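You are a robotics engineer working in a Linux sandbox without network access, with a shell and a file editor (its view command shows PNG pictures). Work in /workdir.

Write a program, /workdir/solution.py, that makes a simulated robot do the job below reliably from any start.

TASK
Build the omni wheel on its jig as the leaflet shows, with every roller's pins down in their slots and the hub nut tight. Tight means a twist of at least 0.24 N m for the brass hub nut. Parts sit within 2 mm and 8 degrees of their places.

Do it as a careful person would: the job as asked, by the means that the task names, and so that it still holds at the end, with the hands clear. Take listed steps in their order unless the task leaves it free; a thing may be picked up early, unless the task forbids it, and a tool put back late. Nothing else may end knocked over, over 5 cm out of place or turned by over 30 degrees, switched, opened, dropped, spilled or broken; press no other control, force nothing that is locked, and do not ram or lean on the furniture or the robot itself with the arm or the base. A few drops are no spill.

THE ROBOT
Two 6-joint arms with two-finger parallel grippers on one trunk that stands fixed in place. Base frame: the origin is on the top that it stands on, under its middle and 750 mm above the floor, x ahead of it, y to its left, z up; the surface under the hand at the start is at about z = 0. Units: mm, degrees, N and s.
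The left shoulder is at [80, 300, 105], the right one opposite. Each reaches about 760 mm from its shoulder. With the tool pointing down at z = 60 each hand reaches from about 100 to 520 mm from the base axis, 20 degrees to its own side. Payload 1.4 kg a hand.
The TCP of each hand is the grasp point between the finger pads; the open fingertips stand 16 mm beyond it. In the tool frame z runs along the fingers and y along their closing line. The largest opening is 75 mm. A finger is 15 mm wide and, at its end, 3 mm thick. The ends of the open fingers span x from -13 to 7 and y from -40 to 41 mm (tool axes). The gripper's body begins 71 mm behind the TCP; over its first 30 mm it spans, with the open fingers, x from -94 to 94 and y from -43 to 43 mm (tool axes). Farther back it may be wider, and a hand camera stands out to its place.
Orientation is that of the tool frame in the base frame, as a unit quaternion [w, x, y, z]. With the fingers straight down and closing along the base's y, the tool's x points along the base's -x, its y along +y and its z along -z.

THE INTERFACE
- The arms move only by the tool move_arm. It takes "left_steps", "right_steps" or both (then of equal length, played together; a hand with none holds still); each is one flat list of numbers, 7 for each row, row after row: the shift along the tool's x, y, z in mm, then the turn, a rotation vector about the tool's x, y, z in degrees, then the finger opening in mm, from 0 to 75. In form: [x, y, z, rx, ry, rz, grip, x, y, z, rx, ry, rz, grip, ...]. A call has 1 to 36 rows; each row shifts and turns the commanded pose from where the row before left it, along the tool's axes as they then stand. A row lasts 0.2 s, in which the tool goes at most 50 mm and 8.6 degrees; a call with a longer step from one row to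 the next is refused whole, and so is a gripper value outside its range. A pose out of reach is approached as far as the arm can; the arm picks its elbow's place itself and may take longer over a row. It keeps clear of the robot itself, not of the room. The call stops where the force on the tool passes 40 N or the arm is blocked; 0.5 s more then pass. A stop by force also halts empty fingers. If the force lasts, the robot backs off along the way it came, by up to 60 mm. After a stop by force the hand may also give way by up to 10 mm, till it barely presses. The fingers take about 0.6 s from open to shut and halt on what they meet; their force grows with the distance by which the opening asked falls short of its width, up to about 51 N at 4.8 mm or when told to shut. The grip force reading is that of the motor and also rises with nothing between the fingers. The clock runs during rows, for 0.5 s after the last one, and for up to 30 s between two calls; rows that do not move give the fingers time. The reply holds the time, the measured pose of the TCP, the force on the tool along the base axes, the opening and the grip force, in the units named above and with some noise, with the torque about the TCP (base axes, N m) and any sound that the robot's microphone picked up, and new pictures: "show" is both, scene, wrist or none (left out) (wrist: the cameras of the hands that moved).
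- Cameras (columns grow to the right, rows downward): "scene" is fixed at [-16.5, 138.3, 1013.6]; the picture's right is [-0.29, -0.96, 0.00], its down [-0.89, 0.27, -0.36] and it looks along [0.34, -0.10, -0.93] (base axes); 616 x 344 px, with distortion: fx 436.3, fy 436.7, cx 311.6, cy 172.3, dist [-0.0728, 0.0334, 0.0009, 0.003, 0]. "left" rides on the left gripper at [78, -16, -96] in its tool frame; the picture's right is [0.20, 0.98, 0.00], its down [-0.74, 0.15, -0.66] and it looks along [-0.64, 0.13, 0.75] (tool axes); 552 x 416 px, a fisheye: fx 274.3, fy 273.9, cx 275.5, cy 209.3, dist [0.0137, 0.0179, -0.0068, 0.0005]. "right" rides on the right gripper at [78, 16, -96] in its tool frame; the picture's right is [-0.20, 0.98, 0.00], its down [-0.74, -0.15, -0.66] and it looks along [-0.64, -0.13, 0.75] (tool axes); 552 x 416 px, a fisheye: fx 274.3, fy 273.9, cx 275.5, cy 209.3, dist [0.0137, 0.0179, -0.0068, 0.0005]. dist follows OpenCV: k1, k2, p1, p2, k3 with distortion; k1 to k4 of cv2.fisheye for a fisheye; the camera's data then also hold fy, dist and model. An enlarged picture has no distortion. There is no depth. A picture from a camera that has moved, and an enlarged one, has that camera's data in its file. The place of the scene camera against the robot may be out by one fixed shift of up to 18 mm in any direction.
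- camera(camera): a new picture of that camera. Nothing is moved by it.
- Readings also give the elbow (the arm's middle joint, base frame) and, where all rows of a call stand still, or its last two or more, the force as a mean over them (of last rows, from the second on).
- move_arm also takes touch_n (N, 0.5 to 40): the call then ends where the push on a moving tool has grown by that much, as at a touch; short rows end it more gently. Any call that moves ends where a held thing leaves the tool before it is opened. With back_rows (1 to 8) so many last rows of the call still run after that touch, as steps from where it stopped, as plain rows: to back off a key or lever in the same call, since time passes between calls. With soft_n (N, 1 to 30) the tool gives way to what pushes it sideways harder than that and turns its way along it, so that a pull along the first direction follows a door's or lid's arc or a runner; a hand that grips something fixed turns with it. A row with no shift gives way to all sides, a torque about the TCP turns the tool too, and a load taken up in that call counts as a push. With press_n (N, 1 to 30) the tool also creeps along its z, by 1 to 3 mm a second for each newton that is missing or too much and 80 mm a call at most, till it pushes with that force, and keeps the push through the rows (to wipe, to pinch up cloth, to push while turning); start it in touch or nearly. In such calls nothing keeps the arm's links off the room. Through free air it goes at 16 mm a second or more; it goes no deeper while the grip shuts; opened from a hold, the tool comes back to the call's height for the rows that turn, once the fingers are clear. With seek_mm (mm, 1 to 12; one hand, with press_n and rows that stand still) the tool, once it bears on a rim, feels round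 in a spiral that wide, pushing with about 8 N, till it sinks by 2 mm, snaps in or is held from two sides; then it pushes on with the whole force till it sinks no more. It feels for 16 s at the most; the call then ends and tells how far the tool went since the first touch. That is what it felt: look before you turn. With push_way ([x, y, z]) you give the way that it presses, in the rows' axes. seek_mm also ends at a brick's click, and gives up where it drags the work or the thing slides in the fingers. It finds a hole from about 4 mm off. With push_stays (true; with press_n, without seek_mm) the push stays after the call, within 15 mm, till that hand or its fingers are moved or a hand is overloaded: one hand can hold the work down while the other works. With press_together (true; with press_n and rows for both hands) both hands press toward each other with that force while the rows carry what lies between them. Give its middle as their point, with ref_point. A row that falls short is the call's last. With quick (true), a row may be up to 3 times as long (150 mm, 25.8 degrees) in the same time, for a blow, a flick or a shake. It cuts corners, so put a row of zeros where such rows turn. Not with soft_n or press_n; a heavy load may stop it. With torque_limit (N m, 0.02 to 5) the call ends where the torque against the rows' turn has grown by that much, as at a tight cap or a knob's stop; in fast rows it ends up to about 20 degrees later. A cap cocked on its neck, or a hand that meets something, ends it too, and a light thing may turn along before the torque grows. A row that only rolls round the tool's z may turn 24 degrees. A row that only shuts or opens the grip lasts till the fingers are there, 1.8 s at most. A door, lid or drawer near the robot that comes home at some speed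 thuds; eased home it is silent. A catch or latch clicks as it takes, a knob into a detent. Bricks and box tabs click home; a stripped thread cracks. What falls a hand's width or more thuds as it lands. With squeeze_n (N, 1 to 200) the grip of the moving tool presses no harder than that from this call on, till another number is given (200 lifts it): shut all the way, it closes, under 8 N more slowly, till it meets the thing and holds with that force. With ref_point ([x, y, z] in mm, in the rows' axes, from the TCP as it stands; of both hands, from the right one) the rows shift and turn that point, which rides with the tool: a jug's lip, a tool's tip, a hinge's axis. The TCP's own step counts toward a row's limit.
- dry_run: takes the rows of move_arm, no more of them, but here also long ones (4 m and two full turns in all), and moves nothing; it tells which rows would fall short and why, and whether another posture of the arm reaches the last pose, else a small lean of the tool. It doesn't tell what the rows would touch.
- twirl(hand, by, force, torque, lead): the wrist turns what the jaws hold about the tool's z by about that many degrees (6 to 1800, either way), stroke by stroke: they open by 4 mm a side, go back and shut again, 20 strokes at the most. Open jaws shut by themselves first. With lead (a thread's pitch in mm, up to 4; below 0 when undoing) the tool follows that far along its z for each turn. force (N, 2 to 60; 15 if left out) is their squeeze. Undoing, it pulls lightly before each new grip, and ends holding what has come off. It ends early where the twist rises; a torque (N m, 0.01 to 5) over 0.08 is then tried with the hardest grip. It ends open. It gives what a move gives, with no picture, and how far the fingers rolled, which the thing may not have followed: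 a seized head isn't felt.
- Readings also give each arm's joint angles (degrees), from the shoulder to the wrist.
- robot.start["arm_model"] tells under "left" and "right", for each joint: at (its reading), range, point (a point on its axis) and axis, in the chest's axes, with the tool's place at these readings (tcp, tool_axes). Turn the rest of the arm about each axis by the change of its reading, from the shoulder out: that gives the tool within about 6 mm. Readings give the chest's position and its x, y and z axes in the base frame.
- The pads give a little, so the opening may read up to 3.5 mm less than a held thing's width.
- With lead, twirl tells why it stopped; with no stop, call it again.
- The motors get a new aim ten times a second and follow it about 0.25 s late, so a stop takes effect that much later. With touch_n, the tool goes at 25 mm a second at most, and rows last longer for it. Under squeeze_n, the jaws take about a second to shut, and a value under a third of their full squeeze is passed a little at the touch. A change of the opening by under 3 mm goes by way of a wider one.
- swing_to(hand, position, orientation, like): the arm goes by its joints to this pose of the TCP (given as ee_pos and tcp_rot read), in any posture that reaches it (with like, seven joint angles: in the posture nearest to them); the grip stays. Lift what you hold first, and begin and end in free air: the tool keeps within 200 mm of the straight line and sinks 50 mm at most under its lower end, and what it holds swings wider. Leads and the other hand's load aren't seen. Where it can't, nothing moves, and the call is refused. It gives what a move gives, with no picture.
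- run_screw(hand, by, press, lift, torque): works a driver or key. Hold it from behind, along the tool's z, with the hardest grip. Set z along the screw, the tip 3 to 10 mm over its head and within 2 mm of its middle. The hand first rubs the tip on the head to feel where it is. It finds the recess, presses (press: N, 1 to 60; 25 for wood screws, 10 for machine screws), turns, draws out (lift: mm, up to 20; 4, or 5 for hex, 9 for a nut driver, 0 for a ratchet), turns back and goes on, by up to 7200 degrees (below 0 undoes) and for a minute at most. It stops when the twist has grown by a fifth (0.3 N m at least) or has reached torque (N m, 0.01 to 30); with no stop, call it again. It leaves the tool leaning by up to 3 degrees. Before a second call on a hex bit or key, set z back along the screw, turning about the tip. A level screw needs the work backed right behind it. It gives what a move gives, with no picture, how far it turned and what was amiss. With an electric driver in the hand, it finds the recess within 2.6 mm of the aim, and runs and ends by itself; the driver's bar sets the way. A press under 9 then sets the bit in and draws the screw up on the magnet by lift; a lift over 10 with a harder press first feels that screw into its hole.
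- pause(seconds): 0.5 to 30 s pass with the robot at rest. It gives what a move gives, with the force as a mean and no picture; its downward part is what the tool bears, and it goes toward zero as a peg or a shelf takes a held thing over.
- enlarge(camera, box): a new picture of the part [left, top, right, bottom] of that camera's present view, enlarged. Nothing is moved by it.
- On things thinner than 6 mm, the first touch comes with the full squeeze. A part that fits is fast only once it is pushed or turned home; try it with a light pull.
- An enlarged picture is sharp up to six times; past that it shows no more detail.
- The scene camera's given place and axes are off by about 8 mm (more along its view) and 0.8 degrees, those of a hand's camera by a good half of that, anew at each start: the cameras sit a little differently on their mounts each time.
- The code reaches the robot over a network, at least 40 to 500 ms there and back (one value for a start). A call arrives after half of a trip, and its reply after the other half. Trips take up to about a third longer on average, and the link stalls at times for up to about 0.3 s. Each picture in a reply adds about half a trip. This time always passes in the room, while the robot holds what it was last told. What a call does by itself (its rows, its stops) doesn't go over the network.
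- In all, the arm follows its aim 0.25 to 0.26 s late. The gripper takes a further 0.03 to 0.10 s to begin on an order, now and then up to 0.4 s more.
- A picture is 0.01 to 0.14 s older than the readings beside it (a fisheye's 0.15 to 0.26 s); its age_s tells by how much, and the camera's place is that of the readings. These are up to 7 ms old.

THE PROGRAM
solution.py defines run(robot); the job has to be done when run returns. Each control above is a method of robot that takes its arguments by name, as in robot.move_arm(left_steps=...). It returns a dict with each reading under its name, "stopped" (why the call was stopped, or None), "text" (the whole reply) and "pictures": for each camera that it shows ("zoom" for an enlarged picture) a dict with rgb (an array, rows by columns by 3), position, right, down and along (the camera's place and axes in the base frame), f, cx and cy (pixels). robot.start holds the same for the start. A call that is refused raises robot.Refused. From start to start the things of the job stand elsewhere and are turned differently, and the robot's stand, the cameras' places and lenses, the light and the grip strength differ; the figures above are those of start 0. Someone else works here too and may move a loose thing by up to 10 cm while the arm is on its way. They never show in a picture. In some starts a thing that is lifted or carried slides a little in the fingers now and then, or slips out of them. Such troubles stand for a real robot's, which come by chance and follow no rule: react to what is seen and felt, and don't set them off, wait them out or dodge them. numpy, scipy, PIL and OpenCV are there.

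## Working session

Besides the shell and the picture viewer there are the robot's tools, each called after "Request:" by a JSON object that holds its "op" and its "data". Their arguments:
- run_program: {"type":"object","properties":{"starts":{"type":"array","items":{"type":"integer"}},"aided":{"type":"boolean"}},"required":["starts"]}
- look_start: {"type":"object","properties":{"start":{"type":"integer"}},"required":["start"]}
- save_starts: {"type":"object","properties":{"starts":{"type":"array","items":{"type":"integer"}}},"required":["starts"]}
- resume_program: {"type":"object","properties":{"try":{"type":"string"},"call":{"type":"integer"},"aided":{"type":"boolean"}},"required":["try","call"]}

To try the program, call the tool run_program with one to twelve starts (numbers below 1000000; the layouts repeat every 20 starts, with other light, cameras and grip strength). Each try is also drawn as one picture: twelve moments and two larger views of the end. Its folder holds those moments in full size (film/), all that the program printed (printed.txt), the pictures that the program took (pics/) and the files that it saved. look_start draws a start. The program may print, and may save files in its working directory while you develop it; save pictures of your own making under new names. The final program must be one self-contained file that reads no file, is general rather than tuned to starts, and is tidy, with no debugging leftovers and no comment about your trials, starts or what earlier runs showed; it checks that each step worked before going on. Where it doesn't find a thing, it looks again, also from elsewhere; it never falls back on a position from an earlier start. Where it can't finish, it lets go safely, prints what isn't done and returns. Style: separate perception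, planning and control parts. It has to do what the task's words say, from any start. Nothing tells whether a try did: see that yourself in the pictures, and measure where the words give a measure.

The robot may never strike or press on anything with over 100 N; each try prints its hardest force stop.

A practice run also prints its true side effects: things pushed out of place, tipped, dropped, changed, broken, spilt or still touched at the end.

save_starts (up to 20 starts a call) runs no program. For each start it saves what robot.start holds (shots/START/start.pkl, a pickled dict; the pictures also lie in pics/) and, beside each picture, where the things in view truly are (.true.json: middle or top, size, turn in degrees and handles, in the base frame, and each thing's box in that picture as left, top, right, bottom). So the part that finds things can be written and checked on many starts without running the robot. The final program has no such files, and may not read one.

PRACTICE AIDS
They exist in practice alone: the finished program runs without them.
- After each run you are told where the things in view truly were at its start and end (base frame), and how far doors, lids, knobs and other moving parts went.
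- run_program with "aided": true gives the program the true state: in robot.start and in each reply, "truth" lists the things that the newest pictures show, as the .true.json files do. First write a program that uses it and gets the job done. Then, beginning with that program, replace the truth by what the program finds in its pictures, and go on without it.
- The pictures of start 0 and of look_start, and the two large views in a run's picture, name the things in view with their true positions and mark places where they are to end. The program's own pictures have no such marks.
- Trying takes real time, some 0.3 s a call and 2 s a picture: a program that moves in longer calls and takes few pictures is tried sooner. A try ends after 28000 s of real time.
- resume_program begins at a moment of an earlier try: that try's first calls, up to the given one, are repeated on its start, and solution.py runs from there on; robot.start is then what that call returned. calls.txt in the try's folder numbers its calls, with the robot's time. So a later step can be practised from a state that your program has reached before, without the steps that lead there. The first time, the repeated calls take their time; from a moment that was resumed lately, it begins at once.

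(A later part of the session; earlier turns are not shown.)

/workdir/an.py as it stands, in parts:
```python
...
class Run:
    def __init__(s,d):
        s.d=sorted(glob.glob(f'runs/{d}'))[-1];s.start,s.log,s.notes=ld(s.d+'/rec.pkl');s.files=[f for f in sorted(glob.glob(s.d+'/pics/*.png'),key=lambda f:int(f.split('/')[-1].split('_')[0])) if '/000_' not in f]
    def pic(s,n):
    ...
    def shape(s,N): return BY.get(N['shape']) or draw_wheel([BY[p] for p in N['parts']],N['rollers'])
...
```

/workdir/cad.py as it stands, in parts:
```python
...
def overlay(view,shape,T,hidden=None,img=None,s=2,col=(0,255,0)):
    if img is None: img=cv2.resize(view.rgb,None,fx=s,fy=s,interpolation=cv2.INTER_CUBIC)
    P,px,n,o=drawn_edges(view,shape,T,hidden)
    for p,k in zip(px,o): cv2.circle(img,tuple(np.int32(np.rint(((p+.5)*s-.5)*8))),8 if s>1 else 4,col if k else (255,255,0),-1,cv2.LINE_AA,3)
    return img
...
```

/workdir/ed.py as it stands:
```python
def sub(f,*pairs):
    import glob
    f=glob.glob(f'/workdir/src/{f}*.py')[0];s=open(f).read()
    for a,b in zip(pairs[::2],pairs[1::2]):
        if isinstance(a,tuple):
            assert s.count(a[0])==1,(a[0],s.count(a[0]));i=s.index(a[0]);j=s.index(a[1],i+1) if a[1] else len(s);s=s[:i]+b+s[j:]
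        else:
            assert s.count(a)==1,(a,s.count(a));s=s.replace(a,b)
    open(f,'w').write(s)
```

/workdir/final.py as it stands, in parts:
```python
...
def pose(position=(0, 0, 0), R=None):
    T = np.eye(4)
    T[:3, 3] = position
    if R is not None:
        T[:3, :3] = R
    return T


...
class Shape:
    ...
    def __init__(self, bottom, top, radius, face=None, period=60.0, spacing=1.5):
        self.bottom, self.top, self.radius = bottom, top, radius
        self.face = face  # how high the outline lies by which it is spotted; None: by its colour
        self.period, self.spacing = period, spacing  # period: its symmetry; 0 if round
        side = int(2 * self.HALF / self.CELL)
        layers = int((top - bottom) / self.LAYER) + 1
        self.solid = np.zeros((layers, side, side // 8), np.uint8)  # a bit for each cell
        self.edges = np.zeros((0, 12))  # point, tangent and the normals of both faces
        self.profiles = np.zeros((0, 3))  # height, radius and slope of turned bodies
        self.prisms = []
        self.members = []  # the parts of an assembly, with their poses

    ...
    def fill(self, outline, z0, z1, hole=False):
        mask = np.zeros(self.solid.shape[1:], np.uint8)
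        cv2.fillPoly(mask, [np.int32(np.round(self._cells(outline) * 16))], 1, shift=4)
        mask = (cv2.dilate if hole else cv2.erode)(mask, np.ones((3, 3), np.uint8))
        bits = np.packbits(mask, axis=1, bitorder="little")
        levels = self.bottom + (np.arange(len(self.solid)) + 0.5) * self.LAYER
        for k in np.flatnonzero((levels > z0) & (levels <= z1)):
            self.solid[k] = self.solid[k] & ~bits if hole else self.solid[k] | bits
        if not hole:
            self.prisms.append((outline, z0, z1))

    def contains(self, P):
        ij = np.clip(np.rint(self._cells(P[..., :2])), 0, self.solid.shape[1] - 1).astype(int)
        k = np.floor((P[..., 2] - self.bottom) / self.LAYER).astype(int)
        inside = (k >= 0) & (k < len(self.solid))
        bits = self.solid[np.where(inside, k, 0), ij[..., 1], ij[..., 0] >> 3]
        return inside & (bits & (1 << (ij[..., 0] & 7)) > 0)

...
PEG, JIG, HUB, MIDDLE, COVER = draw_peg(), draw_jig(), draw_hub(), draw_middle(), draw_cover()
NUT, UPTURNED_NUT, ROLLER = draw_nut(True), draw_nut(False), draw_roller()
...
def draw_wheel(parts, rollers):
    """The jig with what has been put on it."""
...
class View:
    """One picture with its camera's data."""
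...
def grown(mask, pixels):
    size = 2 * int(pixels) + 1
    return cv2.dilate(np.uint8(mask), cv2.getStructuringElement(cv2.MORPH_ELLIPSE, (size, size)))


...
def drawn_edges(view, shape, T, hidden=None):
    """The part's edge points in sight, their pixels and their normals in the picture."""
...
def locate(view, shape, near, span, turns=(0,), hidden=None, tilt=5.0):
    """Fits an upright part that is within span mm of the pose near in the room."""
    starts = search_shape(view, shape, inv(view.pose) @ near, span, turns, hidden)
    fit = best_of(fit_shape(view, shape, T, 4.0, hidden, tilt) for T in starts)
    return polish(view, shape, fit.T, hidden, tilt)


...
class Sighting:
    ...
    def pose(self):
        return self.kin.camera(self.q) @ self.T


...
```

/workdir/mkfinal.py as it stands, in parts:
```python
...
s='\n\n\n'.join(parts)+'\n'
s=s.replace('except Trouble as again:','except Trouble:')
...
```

View /workdir/runs/033_start42/film.png

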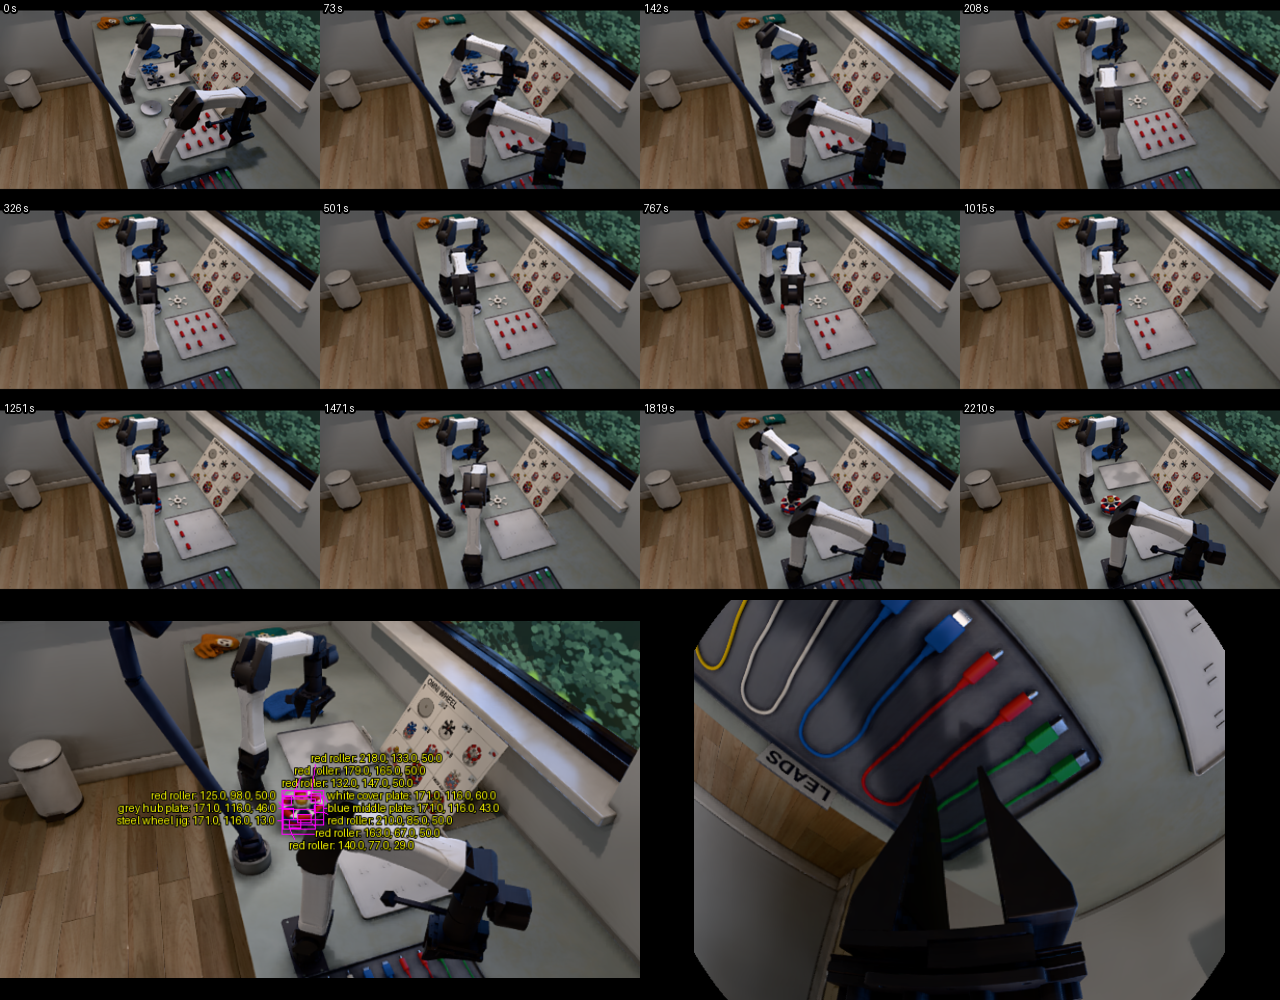

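```bash
cd /workdir && python3 - <<'E'
from ed import sub
sub('b_','mask = np.zeros(self.solid.shape[1:], np.uint8)','mask = np.zeros((self.side, self.side), np.uint8)',
'        side = int(2 * self.HALF / self.CELL)','        self.side = int(2 * self.HALF / self.CELL)',
'(layers, side, side // 8)','(layers, self.side, self.side // 8)')
E
python3 mkfinal.py && cp final.py solution.py && python3 - <<'E'
import resource,numpy as np
import solution as s;print(resource.getrusage(0).ru_maxrss/1e3)
import old033 as o
P=np.random.default_rng(0).uniform([-70,-70,-20],[70,70,90],(400000,3))
R=[(l,k) for l in (0,1) for k in range(6)]
for a,b in [(getattr(s,n),getattr(o,n)) for n in 'PEG JIG HUB MIDDLE COVER NUT UPTURNED_NUT ROLLER'.split()]+[(s.draw_wheel([s.HUB,s.MIDDLE,s.COVER,s.NUT],R),o.draw_wheel([o.HUB,o.MIDDLE,o.COVER,o.NUT],R))]:
    print((a.contains(P)==b.contains(P)).all(),a.contains(P).sum(),end='; ')
E
cat > pv.py <<'E'
# pv.py run from to [max]: montage of the program's pictures
import sys,glob,cv2,numpy as np
d=sorted(glob.glob('runs/'+sys.argv[1]))[-1];num=lambda f:int(f.split('/')[-1].split('_')[0])
fs=[f for f in sorted(glob.glob(d+'/pics/*.png'),key=num) if int(sys.argv[2])<=num(f)<=int(sys.argv[3])][:12]
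T=[]
for f in fs:
    im=cv2.imread(f);k=min(300/im.shape[1],230/im.shape[0]);im=cv2.resize(im,None,fx=k,fy=k,interpolation=cv2.INTER_AREA)
    t=np.zeros((230,300,3),np.uint8);t[:im.shape[0],:im.shape[1]]=im;cv2.putText(t,str(num(f)),(3,18),0,.6,(0,255,255),2);T.append(t)
T+=[T[0]*0]*(-len(T)%4);cv2.imwrite('v/a.png',np.vstack([np.hstack(T[i:i+4]) for i in range(0,len(T),4)]))
E
python3 pv.py 033_start54 680 730
```

```text
ONCE SWAY
2148 lines
105.3
True 216; True 30661; True 13865; True 12606; True 5048; True 2290; True 2285; True 1507; True 81992; 
```

View /workdir/v/a.png

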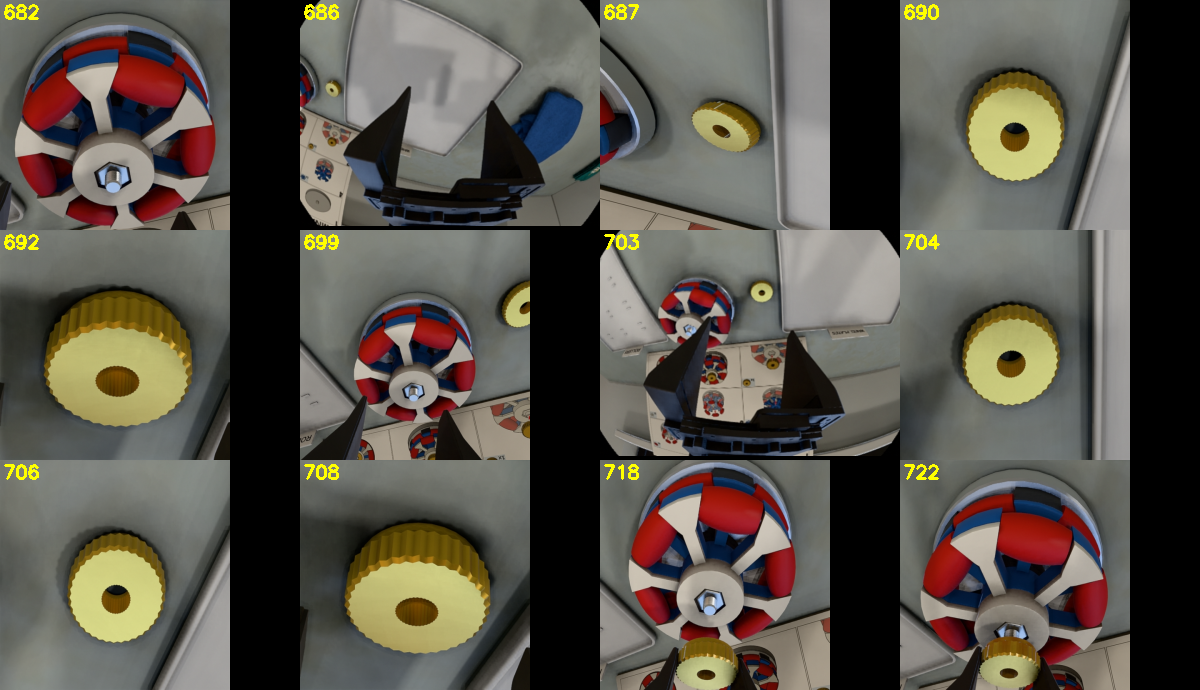

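Request:
{"op": "run_program", "data": {"starts": [61,63,67,73,75,64]}}

```text
start 61: the program ran to its end; ended at 1950 s after 827 calls; force stops 0; side effects: none; picture: runs/034_start61/film.png
truly, at the start (base frame, mm): steel wheel jig middle [372.0, 83.0, 13.0], turned 132.0 degrees; grey hub plate middle [230.0, 356.0, 34.0], turned -107.0 degrees; blue middle plate middle [317.0, 467.0, 15.0], turned -93.0 degrees; white cover plate middle [367.0, 319.0, 11.0], turned -117.0 degrees; red roller middle [263.0, -87.0, 14.0], turned -179.0 degrees; red roller middle [264.0, -169.0, 14.0], turned -179.0 degrees; red roller middle [265.0, -251.0, 14.0], turned -179.0 degrees; red roller middle [325.0, -86.0, 14.0], turned -179.0 degrees; red roller middle [326.0, -168.0, 14.0], turned -179.0 degrees; red roller middle [327.0, -250.0, 14.0], turned -179.0 degrees; red roller middle [387.0, -86.0, 14.0], turned -179.0 degrees; red roller middle [388.0, -168.0, 14.0], turned -179.0 degrees; red roller middle [389.0, -250.0, 14.0], turned -179.0 degrees; red roller middle [449.0, -85.0, 14.0], turned -179.0 degrees; red roller middle [450.0, -167.0, 14.0], turned -179.0 degrees; red roller middle [451.0, -249.0, 14.0], turned -179.0 degrees
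truly, at the end (base frame, mm): steel wheel jig middle [372.0, 83.0, 13.0], turned 132.0 degrees; grey hub plate middle [372.0, 83.0, 46.0], turned 130.0 degrees; blue middle plate middle [372.0, 83.0, 43.0], turned 130.0 degrees; white cover plate middle [372.0, 83.0, 60.0], turned -110.0 degrees; red roller middle [410.0, 115.0, 29.0], turned 40.0 degrees; red roller middle [421.0, 92.0, 50.0], turned 82.0 degrees; red roller middle [354.0, 36.0, 50.0], turned 81.0 degrees; red roller middle [363.0, 132.0, 29.0], turned 87.0 degrees; red roller middle [389.0, 130.0, 50.0], turned 81.0 degrees; red roller middle [381.0, 33.0, 29.0], turned 93.0 degrees; red roller middle [419.0, 66.0, 29.0], turned 94.0 degrees; red roller middle [404.0, 44.0, 50.0], turned 83.0 degrees; red roller middle [334.0, 51.0, 29.0], turned 97.0 degrees; red roller middle [340.0, 121.0, 50.0], turned 83.0 degrees; red roller middle [323.0, 75.0, 50.0], turned 82.0 degrees; red roller middle [325.0, 100.0, 29.0], turned 92.0 degrees
The wheel is built and its nut is tight.

start 63: the program ran to its end; ended at 1681 s after 739 calls; force stops 0; side effects: none; picture: runs/034_start63/film.png
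truly, at the start (base frame, mm): steel wheel jig middle [215.0, 152.0, 13.0], turned 174.0 degrees; grey hub plate middle [288.0, 309.0, 34.0], turned -90.0 degrees; blue middle plate middle [340.0, 441.0, 15.0], turned -76.0 degrees; white cover plate middle [430.0, 313.0, 11.0], turned -100.0 degrees; red roller middle [261.0, -81.0, 14.0], turned 179.0 degrees; red roller middle [259.0, -163.0, 14.0], turned 179.0 degrees; red roller middle [258.0, -245.0, 14.0], turned 179.0 degrees; red roller middle [323.0, -82.0, 14.0], turned 179.0 degrees; red roller middle [321.0, -164.0, 14.0], turned 179.0 degrees; red roller middle [320.0, -246.0, 14.0], turned 179.0 degrees; red roller middle [385.0, -84.0, 14.0], turned 179.0 degrees; red roller middle [383.0, -166.0, 14.0], turned 179.0 degrees; red roller middle [382.0, -248.0, 14.0], turned 179.0 degrees; red roller middle [447.0, -85.0, 14.0], turned 179.0 degrees; red roller middle [445.0, -167.0, 14.0], turned 179.0 degrees; red roller middle [444.0, -249.0, 14.0], turned 179.0 degrees
truly, at the end (base frame, mm): steel wheel jig middle [215.0, 152.0, 13.0], turned 174.0 degrees; grey hub plate middle [215.0, 152.0, 46.0], turned -128.0 degrees; blue middle plate middle [215.0, 152.0, 43.0], turned -128.0 degrees; white cover plate middle [215.0, 152.0, 60.0], turned -68.0 degrees; red roller middle [261.0, 171.0, 29.0], turned 45.0 degrees; red roller middle [264.0, 145.0, 50.0], turned 91.0 degrees; red roller middle [233.0, 105.0, 50.0], turned 82.0 degrees; red roller middle [196.0, 198.0, 50.0], turned 85.0 degrees; red roller middle [166.0, 159.0, 50.0], turned 91.0 degrees; red roller middle [246.0, 191.0, 50.0], turned 90.0 degrees; red roller middle [184.0, 113.0, 50.0], turned 86.0 degrees; red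 roller middle [208.0, 102.0, 29.0], turned 39.0 degrees; red roller middle [175.0, 182.0, 29.0], turned 44.0 degrees; red roller middle [254.0, 121.0, 29.0], turned 44.0 degrees; red roller middle [169.0, 133.0, 29.0], turned 40.0 degrees; red roller middle [221.0, 201.0, 29.0], turned 42.0 degrees
The wheel is built and its nut is tight.

start 67: the program ran to its end; ended at 1850 s after 783 calls; force stops 0; side effects: none; picture: runs/034_start67/film.png
truly, at the start (base frame, mm): steel wheel jig middle [377.0, 87.0, 13.0], turned 7.0 degrees; grey hub plate middle [288.0, 309.0, 34.0], turned -90.0 degrees; blue middle plate middle [340.0, 441.0, 15.0], turned -76.0 degrees; white cover plate middle [430.0, 313.0, 11.0], turned -100.0 degrees; red roller middle [250.0, -183.0, 14.0], turned -177.0 degrees; red roller middle [255.0, -265.0, 14.0], turned -177.0 degrees; red roller middle [307.0, -98.0, 14.0], turned -177.0 degrees; red roller middle [312.0, -179.0, 14.0], turned -177.0 degrees; red roller middle [317.0, -261.0, 14.0], turned -177.0 degrees; red roller middle [369.0, -94.0, 14.0], turned -177.0 degrees; red roller middle [374.0, -176.0, 14.0], turned -177.0 degrees; red roller middle [379.0, -257.0, 14.0], turned -177.0 degrees; red roller middle [431.0, -90.0, 14.0], turned -177.0 degrees; red roller middle [436.0, -172.0, 14.0], turned -177.0 degrees; red roller middle [441.0, -254.0, 14.0], turned -177.0 degrees; wheel plates tray middle [360.0, 375.0, 21.0], turned -90.0 degrees
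truly, at the end (base frame, mm): steel wheel jig middle [377.0, 87.0, 13.0], turned 7.0 degrees; grey hub plate middle [377.0, 87.0, 46.0], turned -116.0 degrees; blue middle plate middle [377.0, 87.0, 43.0], turned -116.0 degrees; white cover plate middle [377.0, 87.0, 60.0], turned 124.0 degrees; red roller middle [373.0, 137.0, 29.0], turned -133.0 degrees; red roller middle [399.0, 132.0, 50.0], turned -103.0 degrees; red roller middle [355.0, 42.0, 50.0], turned -103.0 degrees; red roller middle [422.0, 66.0, 29.0], turned -138.0 degrees; red roller middle [405.0, 46.0, 50.0], turned -103.0 degrees; red roller middle [336.0, 59.0, 29.0], turned -140.0 degrees; red roller middle [427.0, 91.0, 50.0], turned -105.0 degrees; red roller middle [381.0, 38.0, 29.0], turned -138.0 degrees; red roller middle [332.0, 109.0, 29.0], turned -143.0 degrees; red roller middle [349.0, 128.0, 50.0], turned -103.0 degrees; red roller middle [327.0, 84.0, 50.0], turned 75.0 degrees; red roller middle [419.0, 115.0, 29.0], turned -146.0 degrees
trying again: a roller isn't where it was
The wheel is built and its nut is tight.

start 73: the program ran to its end; ended at 1719 s after 677 calls; force stops 0; side effects: none; picture: runs/034_start73/film.png
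truly, at the start (base frame, mm): steel wheel jig middle [230.0, 70.0, 13.0], turned 22.0 degrees; grey hub plate middle [253.0, 336.0, 34.0], turned -98.0 degrees; blue middle plate middle [323.0, 459.0, 15.0], turned -84.0 degrees; white cover plate middle [394.0, 320.0, 11.0], turned -108.0 degrees; red roller middle [267.0, -93.0, 14.0], turned -180.0 degrees; red roller middle [267.0, -175.0, 14.0], turned -180.0 degrees; red roller middle [267.0, -257.0, 14.0], turned 180.0 degrees; red roller middle [329.0, -93.0, 14.0], turned -180.0 degrees; red roller middle [329.0, -175.0, 14.0], turned -180.0 degrees; red roller middle [329.0, -257.0, 14.0], turned -180.0 degrees; red roller middle [391.0, -93.0, 14.0], turned -180.0 degrees; red roller middle [391.0, -175.0, 14.0], turned -180.0 degrees; red roller middle [391.0, -257.0, 14.0], turned -180.0 degrees; red roller middle [453.0, -93.0, 14.0], turned -180.0 degrees; red roller middle [453.0, -175.0, 14.0], turned -180.0 degrees; red roller middle [453.0, -257.0, 14.0], turned -180.0 degrees
truly, at the end (base frame, mm): steel wheel jig middle [230.0, 70.0, 13.0], turned 22.0 degrees; grey hub plate middle [230.0, 70.0, 46.0], turned -161.0 degrees; blue middle plate middle [230.0, 70.0, 43.0], turned -161.0 degrees; white cover plate middle [230.0, 70.0, 60.0], turned -102.0 degrees; red roller middle [183.0, 54.0, 50.0], turned 18.0 degrees; red roller middle [267.0, 37.0, 50.0], turned 150.0 degrees; red roller middle [219.0, 21.0, 50.0], turned 153.0 degrees; red roller middle [192.0, 102.0, 50.0], turned 150.0 degrees; red roller middle [279.0, 60.0, 29.0], turned 160.0 degrees; red roller middle [181.0, 79.0, 29.0], turned 162.0 degrees; red roller middle [239.0, 119.0, 50.0], turned 153.0 degrees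; red roller middle [197.0, 32.0, 29.0], turned 165.0 degrees; red roller middle [214.0, 117.0, 29.0], turned 163.0 degrees; red roller middle [277.0, 85.0, 50.0], turned 152.0 degrees; red roller middle [246.0, 22.0, 29.0], turned 162.0 degrees; red roller middle [263.0, 107.0, 29.0], turned 164.0 degrees
trying again: a roller isn't where it was
The wheel is built and its nut is tight.

start 75: the program ran to its end; ended at 1870 s after 782 calls; force stops 0; side effects: none; picture: runs/034_start75/film.png
truly, at the start (base frame, mm): steel wheel jig middle [271.0, 166.0, 13.0], turned -7.0 degrees; grey hub plate middle [270.0, 356.0, 34.0], turned -94.0 degrees; blue middle plate middle [331.0, 485.0, 15.0], turned -80.0 degrees; white cover plate middle [412.0, 351.0, 11.0], turned -104.0 degrees; red roller middle [251.0, -43.0, 14.0], turned -178.0 degrees; red roller middle [255.0, -125.0, 14.0], turned -178.0 degrees; red roller middle [258.0, -207.0, 14.0], turned -178.0 degrees; red roller middle [313.0, -40.0, 14.0], turned -178.0 degrees; red roller middle [317.0, -122.0, 14.0], turned -178.0 degrees; red roller middle [320.0, -204.0, 14.0], turned -178.0 degrees; red roller middle [375.0, -38.0, 14.0], turned -178.0 degrees; red roller middle [378.0, -120.0, 14.0], turned -178.0 degrees; red roller middle [382.0, -202.0, 14.0], turned -178.0 degrees; red roller middle [437.0, -36.0, 14.0], turned -178.0 degrees; red roller middle [440.0, -118.0, 14.0], turned -178.0 degrees; red roller middle [444.0, -200.0, 14.0], turned -178.0 degrees
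truly, at the end (base frame, mm): steel wheel jig middle [271.0, 166.0, 13.0], turned -8.0 degrees; grey hub plate middle [271.0, 166.0, 46.0], turned -130.0 degrees; blue middle plate middle [271.0, 166.0, 43.0], turned -129.0 degrees; white cover plate middle [271.0, 166.0, 60.0], turned -69.0 degrees; red roller middle [318.0, 184.0, 29.0], turned -71.0 degrees; red roller middle [232.0, 198.0, 29.0], turned 141.0 degrees; red roller middle [289.0, 120.0, 50.0], turned -80.0 degrees; red roller middle [279.0, 216.0, 29.0], turned -28.0 degrees; red roller middle [302.0, 205.0, 50.0], turned -82.0 degrees; red roller middle [240.0, 128.0, 50.0], turned -83.0 degrees; red roller middle [321.0, 159.0, 50.0], turned 171.0 degrees; red roller middle [222.0, 174.0, 50.0], turned -84.0 degrees; red roller middle [263.0, 117.0, 29.0], turned -152.0 degrees; red roller middle [254.0, 213.0, 50.0], turned -84.0 degrees; red roller middle [310.0, 135.0, 29.0], turned -110.0 degrees; red roller middle [224.0, 148.0, 29.0], turned -119.0 degrees
trying again: a roller isn't where it was
The wheel is built and its nut is tight.

start 64: the program ran to its end; ended at 1725 s after 620 calls; force stops 0; side effects: none; picture: runs/034_start64/film.png
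truly, at the start (base frame, mm): steel wheel jig middle [181.0, 69.0, 13.0], turned -178.0 degrees; grey hub plate middle [238.0, 308.0, 34.0], turned -101.0 degrees; blue middle plate middle [314.0, 428.0, 15.0], turned -87.0 degrees; white cover plate middle [378.0, 285.0, 11.0], turned -111.0 degrees; red roller middle [256.0, -84.0, 14.0], turned 179.0 degrees; red roller middle [255.0, -166.0, 14.0], turned 179.0 degrees; red roller middle [253.0, -248.0, 14.0], turned 179.0 degrees; red roller middle [318.0, -85.0, 14.0], turned 179.0 degrees; red roller middle [317.0, -167.0, 14.0], turned 179.0 degrees; red roller middle [315.0, -249.0, 14.0], turned 179.0 degrees; red roller middle [380.0, -86.0, 14.0], turned 179.0 degrees; red roller middle [379.0, -168.0, 14.0], turned 179.0 degrees; red roller middle [377.0, -250.0, 14.0], turned 179.0 degrees; red roller middle [442.0, -87.0, 14.0], turned 179.0 degrees; red roller middle [441.0, -169.0, 14.0], turned 179.0 degrees; red roller middle [439.0, -251.0, 14.0], turned 179.0 degrees
truly, at the end (base frame, mm): steel wheel jig middle [181.0, 69.0, 13.0], turned -178.0 degrees; grey hub plate middle [181.0, 69.0, 46.0], turned 119.0 degrees; blue middle plate middle [181.0, 69.0, 43.0], turned 179.0 degrees; white cover plate middle [181.0, 69.0, 60.0], turned 179.0 degrees; red roller middle [131.0, 70.0, 50.0], turned 93.0 degrees; red roller middle [155.0, 26.0, 50.0], turned 95.0 degrees; red roller middle [205.0, 25.0, 50.0], turned 91.0 degrees; red roller middle [157.0, 112.0, 50.0], turned 90.0 degrees; red roller middle [224.0, 43.0, 29.0], turned -57.0 degrees; red roller middle [138.0, 94.0, 29.0], turned -57.0 degrees; red roller middle [207.0, 111.0, 50.0], turned 94.0 degrees; red roller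 middle [138.0, 44.0, 29.0], turned -62.0 degrees; red roller middle [181.0, 119.0, 29.0], turned -51.0 degrees; red roller middle [231.0, 68.0, 50.0], turned 93.0 degrees; red roller middle [180.0, 19.0, 29.0], turned -61.0 degrees; red roller middle [225.0, 93.0, 29.0], turned -62.0 degrees
The wheel is built and its nut is tight.
```

Request:
{"op": "run_program", "data": {"starts": [66,68,69,71,76,77]}}

```text
start 66: the program ran to its end; ended at 1668 s after 763 calls; force stops 0; side effects: none; picture: runs/035_start66/film.png
truly, at the start (base frame, mm): steel wheel jig middle [233.0, 100.0, 13.0], turned -123.0 degrees; grey hub plate middle [253.0, 332.0, 34.0], turned -97.0 degrees; blue middle plate middle [322.0, 456.0, 15.0], turned -83.0 degrees; white cover plate middle [394.0, 317.0, 11.0], turned -107.0 degrees; red roller middle [253.0, -69.0, 14.0], turned -180.0 degrees; red roller middle [253.0, -151.0, 14.0], turned -180.0 degrees; red roller middle [254.0, -233.0, 14.0], turned -180.0 degrees; red roller middle [315.0, -69.0, 14.0], turned -180.0 degrees; red roller middle [315.0, -151.0, 14.0], turned -180.0 degrees; red roller middle [316.0, -233.0, 14.0], turned -180.0 degrees; red roller middle [377.0, -68.0, 14.0], turned -180.0 degrees; red roller middle [377.0, -150.0, 14.0], turned -180.0 degrees; red roller middle [378.0, -232.0, 14.0], turned -180.0 degrees; red roller middle [439.0, -68.0, 14.0], turned -180.0 degrees; red roller middle [439.0, -150.0, 14.0], turned -180.0 degrees; red roller middle [440.0, -232.0, 14.0], turned -180.0 degrees
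truly, at the end (base frame, mm): steel wheel jig middle [233.0, 100.0, 13.0], turned -124.0 degrees; grey hub plate middle [233.0, 100.0, 46.0], turned -125.0 degrees; blue middle plate middle [233.0, 100.0, 43.0], turned -125.0 degrees; white cover plate middle [233.0, 100.0, 60.0], turned -66.0 degrees; red roller middle [254.0, 55.0, 50.0], turned 30.0 degrees; red roller middle [261.0, 141.0, 50.0], turned 29.0 degrees; red roller middle [212.0, 145.0, 50.0], turned 30.0 degrees; red roller middle [184.0, 104.0, 50.0], turned 32.0 degrees; red roller middle [282.0, 95.0, 50.0], turned 30.0 degrees; red roller middle [274.0, 71.0, 29.0], turned 47.0 degrees; red roller middle [204.0, 59.0, 50.0], turned 33.0 degrees; red roller middle [188.0, 79.0, 29.0], turned 49.0 degrees; red roller middle [237.0, 150.0, 29.0], turned 39.0 degrees; red roller middle [228.0, 50.0, 29.0], turned 42.0 degrees; red roller middle [193.0, 129.0, 29.0], turned 47.0 degrees; red roller middle [279.0, 121.0, 29.0], turned 51.0 degrees
The wheel is built and its nut is tight.

start 68: the program ran to its end; ended at 657 s after 241 calls; force stops 0; side effects: none; picture: runs/035_start68/film.png
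truly, at the start (base frame, mm): steel wheel jig middle [168.0, 156.0, 13.0], turned -83.0 degrees; grey hub plate middle [259.0, 367.0, 34.0], turned -93.0 degrees; blue middle plate middle [317.0, 496.0, 15.0], turned -79.0 degrees; white cover plate middle [401.0, 364.0, 11.0], turned -103.0 degrees; red roller middle [259.0, -48.0, 14.0], turned 177.0 degrees; red roller middle [255.0, -130.0, 14.0], turned 177.0 degrees; red roller middle [251.0, -212.0, 14.0], turned 177.0 degrees; red roller middle [321.0, -51.0, 14.0], turned 177.0 degrees; red roller middle [317.0, -133.0, 14.0], turned 177.0 degrees; red roller middle [313.0, -215.0, 14.0], turned 177.0 degrees; red roller middle [383.0, -54.0, 14.0], turned 177.0 degrees; red roller middle [379.0, -136.0, 14.0], turned 177.0 degrees; red roller middle [375.0, -218.0, 14.0], turned 177.0 degrees; red roller middle [445.0, -57.0, 14.0], turned 177.0 degrees; red roller middle [441.0, -139.0, 14.0], turned 177.0 degrees; red roller middle [437.0, -221.0, 14.0], turned 177.0 degrees
truly, at the end (base frame, mm): steel wheel jig middle [168.0, 156.0, 13.0], turned -83.0 degrees; grey hub plate middle [227.0, 188.0, 45.0], turned 109.0 degrees; blue middle plate middle [317.0, 496.0, 15.0], turned -79.0 degrees; white cover plate middle [401.0, 364.0, 11.0], turned -103.0 degrees; red roller middle [255.0, -130.0, 14.0], turned 177.0 degrees; red roller middle [251.0, -212.0, 14.0], turned 177.0 degrees; red roller middle [321.0, -51.0, 14.0], turned 177.0 degrees; red roller middle [317.0, -133.0, 14.0], turned 177.0 degrees; red roller middle [313.0, -215.0, 14.0], turned 177.0 degrees; red roller middle [379.0, -136.0, 14.0], turned 177.0 degrees; red roller middle [375.0, -218.0, 14.0], turned 177.0 degrees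; red roller middle [445.0, -57.0, 14.0], turned 177.0 degrees; red roller middle [441.0, -139.0, 14.0], turned 177.0 degrees; red roller middle [437.0, -221.0, 14.0], turned 177.0 degrees; brass hub nut middle [634.0, 416.0, 7.0], turned 11.0 degrees; red plug middle [294.0, -398.0, 10.0], turned 180.0 degrees
trying again: the wheel isn't where it was
trying again: the wheel isn't where it was
trying again: the wheel isn't where it was
trying again: the wheel isn't where it was
trying again: the wheel isn't where it was
trying again: the left arm stopped: stopped in row 8 (left hand): the held thing left the tool; the commanded pose is now the measured one
trying again: the wheel isn't where it was
trying again: the wheel isn't where it was
Stopped: gave up on the grey hub plate. Not done: the grey hub plate, the blue middle plate, the white cover plate, the brass hub nut, 12 of the rollers.

start 69: the program ran to its end; ended at 1821 s after 703 calls; force stops 0; side effects: none; picture: runs/035_start69/film.png
truly, at the start (base frame, mm): steel wheel jig middle [271.0, 62.0, 13.0], turned 165.0 degrees; grey hub plate middle [222.0, 312.0, 34.0], turned -94.0 degrees; blue middle plate middle [284.0, 439.0, 15.0], turned -80.0 degrees; white cover plate middle [364.0, 305.0, 11.0], turned -104.0 degrees; red roller middle [217.0, -93.0, 14.0], turned -180.0 degrees; red roller middle [217.0, -175.0, 14.0], turned -180.0 degrees; red roller middle [217.0, -257.0, 14.0], turned 180.0 degrees; red roller middle [279.0, -93.0, 14.0], turned -180.0 degrees; red roller middle [279.0, -175.0, 14.0], turned -180.0 degrees; red roller middle [279.0, -257.0, 14.0], turned -180.0 degrees; red roller middle [341.0, -93.0, 14.0], turned -180.0 degrees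; red roller middle [341.0, -175.0, 14.0], turned -180.0 degrees; red roller middle [341.0, -257.0, 14.0], turned -180.0 degrees; red roller middle [403.0, -93.0, 14.0], turned -180.0 degrees; red roller middle [403.0, -175.0, 14.0], turned -180.0 degrees; red roller middle [403.0, -257.0, 14.0], turned -180.0 degrees
truly, at the end (base frame, mm): steel wheel jig middle [271.0, 62.0, 13.0], turned 165.0 degrees; grey hub plate middle [271.0, 62.0, 46.0], turned 163.0 degrees; blue middle plate middle [271.0, 62.0, 43.0], turned -137.0 degrees; white cover plate middle [271.0, 62.0, 60.0], turned -137.0 degrees; red roller middle [319.0, 47.0, 50.0], turned -56.0 degrees; red roller middle [282.0, 13.0, 50.0], turned -51.0 degrees; red roller middle [235.0, 27.0, 50.0], turned -67.0 degrees; red roller middle [223.0, 76.0, 50.0], turned -51.0 degrees; red roller middle [320.0, 73.0, 29.0], turned 109.0 degrees; red roller middle [308.0, 95.0, 50.0], turned -70.0 degrees; red roller middle [260.0, 111.0, 50.0], turned -66.0 degrees; red roller middle [256.0, 14.0, 29.0], turned 91.0 degrees; red roller middle [237.0, 98.0, 29.0], turned 91.0 degrees; red roller middle [305.0, 25.0, 29.0], turned 99.0 degrees; red roller middle [222.0, 50.0, 29.0], turned 109.0 degrees; red roller middle [286.0, 109.0, 29.0], turned 140.0 degrees
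trying again: the white cover plate isn't home
The wheel is built and its nut is tight.

start 71: the program ran to its end; ended at 1629 s after 730 calls; force stops 0; side effects: none; picture: runs/035_start71/film.png
truly, at the start (base frame, mm): steel wheel jig middle [182.0, 123.0, 13.0], turned 36.0 degrees; grey hub plate middle [288.0, 309.0, 34.0], turned -90.0 degrees; blue middle plate middle [340.0, 441.0, 15.0], turned -76.0 degrees; white cover plate middle [430.0, 313.0, 11.0], turned -100.0 degrees; red roller middle [264.0, -67.0, 14.0], turned -179.0 degrees; red roller middle [265.0, -149.0, 14.0], turned -179.0 degrees; red roller middle [266.0, -231.0, 14.0], turned -179.0 degrees; red roller middle [326.0, -66.0, 14.0], turned -179.0 degrees; red roller middle [327.0, -148.0, 14.0], turned -179.0 degrees; red roller middle [328.0, -230.0, 14.0], turned -179.0 degrees; red roller middle [388.0, -65.0, 14.0], turned -179.0 degrees; red roller middle [389.0, -147.0, 14.0], turned -179.0 degrees; red roller middle [390.0, -229.0, 14.0], turned -179.0 degrees; red roller middle [450.0, -64.0, 14.0], turned -179.0 degrees; red roller middle [451.0, -146.0, 14.0], turned -179.0 degrees; red roller middle [452.0, -228.0, 14.0], turned -179.0 degrees
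truly, at the end (base frame, mm): steel wheel jig middle [182.0, 123.0, 13.0], turned 36.0 degrees; grey hub plate middle [182.0, 123.0, 46.0], turned -146.0 degrees; blue middle plate middle [182.0, 123.0, 43.0], turned -145.0 degrees; white cover plate middle [182.0, 123.0, 60.0], turned 95.0 degrees; red roller middle [227.0, 101.0, 50.0], turned -61.0 degrees; red roller middle [141.0, 94.0, 50.0], turned -64.0 degrees; red roller middle [186.0, 73.0, 50.0], turned -61.0 degrees; red roller middle [137.0, 143.0, 50.0], turned -61.0 degrees; red roller middle [177.0, 172.0, 50.0], turned -85.0 degrees; red roller middle [133.0, 119.0, 29.0], turned 105.0 degrees; red roller middle [223.0, 151.0, 50.0], turned -64.0 degrees; red roller middle [161.0, 78.0, 29.0], turned 135.0 degrees; red roller middle [203.0, 168.0, 29.0], turned 25.0 degrees; red roller middle [232.0, 127.0, 29.0], turned 127.0 degrees; red roller middle [211.0, 82.0, 29.0], turned -55.0 degrees; red roller middle [153.0, 164.0, 29.0], turned -55.0 degrees
trying again: a roller isn't where it was
The wheel is built and its nut is tight.

start 76: the program ran to its end; ended at 1587 s after 697 calls; force stops 0; side effects: none; picture: runs/035_start76/film.png
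truly, at the start (base frame, mm): steel wheel jig middle [160.0, 109.0, 13.0], turned 105.0 degrees; grey hub plate middle [219.0, 316.0, 34.0], turned -91.0 degrees; blue middle plate middle [274.0, 446.0, 15.0], turned -77.0 degrees; white cover plate middle [361.0, 316.0, 11.0], turned -101.0 degrees; red roller middle [211.0, -67.0, 14.0], turned 180.0 degrees; red roller middle [211.0, -149.0, 14.0], turned 180.0 degrees; red roller middle [211.0, -231.0, 14.0], turned 180.0 degrees; red roller middle [273.0, -67.0, 14.0], turned 180.0 degrees; red roller middle [273.0, -149.0, 14.0], turned 180.0 degrees; red roller middle [273.0, -231.0, 14.0], turned 180.0 degrees; red roller middle [335.0, -68.0, 14.0], turned 180.0 degrees; red roller middle [335.0, -150.0, 14.0], turned 180.0 degrees; red roller middle [335.0, -232.0, 14.0], turned 180.0 degrees; red roller middle [397.0, -68.0, 14.0], turned 180.0 degrees; red roller middle [397.0, -150.0, 14.0], turned 180.0 degrees; red roller middle [397.0, -232.0, 14.0], turned 180.0 degrees
truly, at the end (base frame, mm): steel wheel jig middle [160.0, 109.0, 13.0], turned 105.0 degrees; grey hub plate middle [160.0, 109.0, 46.0], turned 161.0 degrees; blue middle plate middle [160.0, 109.0, 43.0], turned -139.0 degrees; white cover plate middle [160.0, 109.0, 60.0], turned -139.0 degrees; red roller middle [123.0, 76.0, 50.0], turned -72.0 degrees; red roller middle [170.0, 60.0, 50.0], turned -67.0 degrees; red roller middle [207.0, 92.0, 50.0], turned -66.0 degrees; red roller middle [113.0, 124.0, 50.0], turned -66.0 degrees; red roller middle [209.0, 119.0, 29.0], turned 110.0 degrees; red roller middle [111.0, 99.0, 29.0], turned 110.0 degrees; red roller middle [150.0, 157.0, 50.0], turned 101.0 degrees; red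 roller middle [193.0, 71.0, 29.0], turned 107.0 degrees; red roller middle [127.0, 146.0, 29.0], turned 83.0 degrees; red roller middle [198.0, 141.0, 50.0], turned -73.0 degrees; red roller middle [144.0, 62.0, 29.0], turned 120.0 degrees; red roller middle [176.0, 156.0, 29.0], turned 124.0 degrees
trying again: a roller isn't where it was
The wheel is built and its nut is tight.

start 77: the program ran to its end; ended at 1779 s after 739 calls; force stops 0; side effects: none; picture: runs/035_start77/film.png
truly, at the start (base frame, mm): steel wheel jig middle [178.0, 70.0, 13.0], turned 42.0 degrees; grey hub plate middle [273.0, 339.0, 34.0], turned -93.0 degrees; blue middle plate middle [331.0, 468.0, 15.0], turned -79.0 degrees; white cover plate middle [405.0, 104.0, 7.0], turned 96.0 degrees; red roller middle [267.0, -93.0, 14.0], turned -180.0 degrees; red roller middle [267.0, -175.0, 14.0], turned -180.0 degrees; red roller middle [267.0, -257.0, 14.0], turned 180.0 degrees; red roller middle [329.0, -93.0, 14.0], turned -180.0 degrees; red roller middle [329.0, -175.0, 14.0], turned -180.0 degrees; red roller middle [329.0, -257.0, 14.0], turned -180.0 degrees; red roller middle [391.0, -93.0, 14.0], turned -180.0 degrees; red roller middle [391.0, -175.0, 14.0], turned -180.0 degrees; red roller middle [391.0, -257.0, 14.0], turned -180.0 degrees; red roller middle [453.0, -93.0, 14.0], turned -180.0 degrees; red roller middle [453.0, -175.0, 14.0], turned -180.0 degrees; red roller middle [453.0, -257.0, 14.0], turned -180.0 degrees
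truly, at the end (base frame, mm): steel wheel jig middle [178.0, 70.0, 13.0], turned 41.0 degrees; grey hub plate middle [178.0, 70.0, 46.0], turned -142.0 degrees; blue middle plate middle [178.0, 70.0, 43.0], turned -142.0 degrees; white cover plate middle [178.0, 70.0, 60.0], turned 158.0 degrees; red roller middle [139.0, 39.0, 50.0], turned -61.0 degrees; red roller middle [185.0, 20.0, 50.0], turned -57.0 degrees; red roller middle [224.0, 51.0, 50.0], turned -58.0 degrees; red roller middle [132.0, 88.0, 50.0], turned -57.0 degrees; red roller middle [209.0, 30.0, 29.0], turned 56.0 degrees; red roller middle [129.0, 62.0, 29.0], turned 83.0 degrees; red roller middle [170.0, 119.0, 50.0], turned -58.0 degrees; red roller middle [217.0, 101.0, 50.0], turned 38.0 degrees; red roller middle [147.0, 109.0, 29.0], turned 56.0 degrees; red roller middle [227.0, 77.0, 29.0], turned 79.0 degrees; red roller middle [160.0, 23.0, 29.0], turned 92.0 degrees; red roller middle [196.0, 116.0, 29.0], turned -112.0 degrees
trying again: a roller isn't where it was
trying again: something is in the way of the right hand
trying again: something is in the way of the right hand
The wheel is built and its nut is tight.
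```

```bash
cd /workdir; cp solution.py good035.py; ls runs/035_start68/pics/*.png | sed 's/.*\///; s/.png//; s/_zoom//' | sort -n | tr '\n' ' '; python3 pv.py 035_start68 33 80
```

```text
000_left 000_right 000_scene 002_left 005_right 015 017 020_left 021 024 027 030 033_left 035_left 038_left 041_left 042 043 046 047 050 051 054_left 055 058 060 070 072 084 086 089 090 092 093 096_left 097 099 102 110 113 124 126 128 129 132 133 135_left 136 138 141 149 151 161 164 166 167 169 170 173_left 174 176 178 186 188 198 201 203 204 206 207 209_left 210 213 215 224 226 237 239 242 243 245 246 248_left 249 251 253 265 268 270 271 273 275 277 279 280 283 
```

View /workdir/v/a.png

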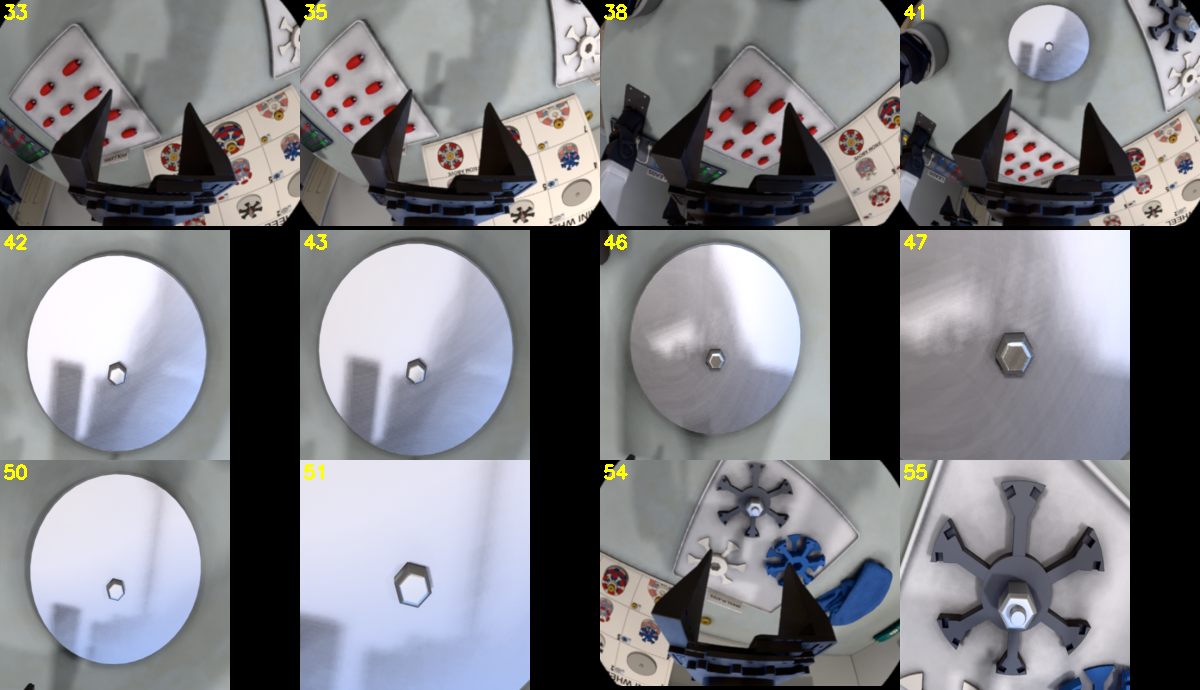

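```bash
cd /workdir && python3 - <<'E'
import cv2,numpy as np
ims=[cv2.imread(f'runs/035_start68/pics/{n}_zoom.png') for n in ('070','072','110')]
h=max(i.shape[0] for i in ims);print([i.shape for i in ims])
cv2.imwrite('v/a.png',np.hstack([np.pad(i,((0,h-i.shape[0]),(0,0),(0,0))) for i in ims]))
E
grep -h "see the jig" runs/031*/printed.txt runs/028*/printed.txt | awk '{print $7"/"int($8)}' | sort | head -30 | tr '\n' ' '; cat runs/035_start68/pics/070_zoom.json
```

```text
[(552, 552, 3), (552, 552, 3), (552, 552, 3)]
0.22/96 0.32/107 0.58/134 0.62/134 0.63/199 0.65/212 0.67/263 0.68/143 0.68/203 0.68/227 0.69/230 0.69/236 0.69/298 0.7/216 0.71/222 0.72/200 0.73/149 0.73/163 0.73/200 0.73/221 0.73/222 0.73/255 0.74/185 0.74/210 0.74/233 0.74/282 0.75/238 0.75/240 0.75/285 0.76/204 {"position": [180.1, 224.8, 233.5], "right": [0.9758, -0.2099, 0.0619], "down": [-0.198, -0.7259, 0.6587], "along": [-0.0933, -0.655, -0.7499], "f": 588.6, "cx": 274.4, "cy": 455.2, "age_s": 0.173}
```

View /workdir/v/a.png

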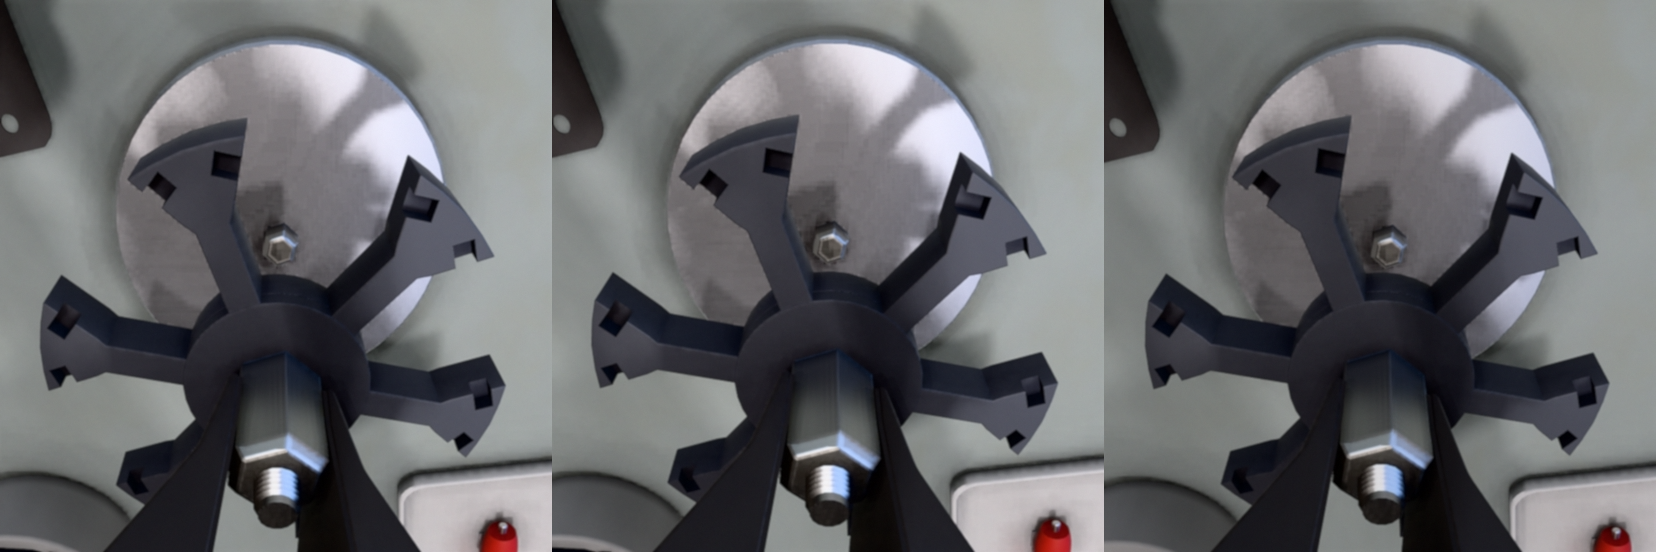

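```bash
cd /workdir && cat > t16.py <<'E'
from an import *
import json
def load(n):
    p=json.load(open(f'runs/035_start68/pics/{n}_zoom.json'));p['rgb']=cv2.imread(f'runs/035_start68/pics/{n}_zoom.png')[...,::-1];return View(p)
ims=[]
for n in ('043','046','050','070','110'):
    v=load(n);h=grown(cv2.morphologyEx(np.uint8(v.rgb[...,1]<75),cv2.MORPH_OPEN,np.ones((9,9))),5) if int(n)>60 else None
    f=locate(v,JIG,pose([168,156,0]),35,(0,),h,5);T=v.pose@f.T
    print(n,round(f.support,2),round(f.score),T[:3,3].round(1),(T[:2,2]*57).round(1),len(drawn_edges(v,JIG,f.T,h)[0]))
    if n=='070':
        im=cv2.resize(v.rgb,None,fx=3,fy=3,interpolation=cv2.INTER_CUBIC);raw=im.copy();overlay(v,JIG,f.T,h,im,3,(0,255,0))
        cv2.imwrite('v/a.png',np.vstack([raw[90:420,320:1380],im[90:420,320:1380]])[...,::-1])
E
python3 t16.py
```

```text
043 0.8 333 [184.  144.9  -5.7] [-3.3  0.1] 510
046 0.73 326 [180.  136.9  -3.3] [-3.4  1. ] 510
050 0.62 224 [182.5 149.2  -1.7] [ 1.1 -5.3] 536
070 0.55 196 [178.6 137.2  -3.4] [-3.6  1.6] 416
110 0.54 197 [178.6 137.3  -2.9] [-3.4  1.2] 395
```

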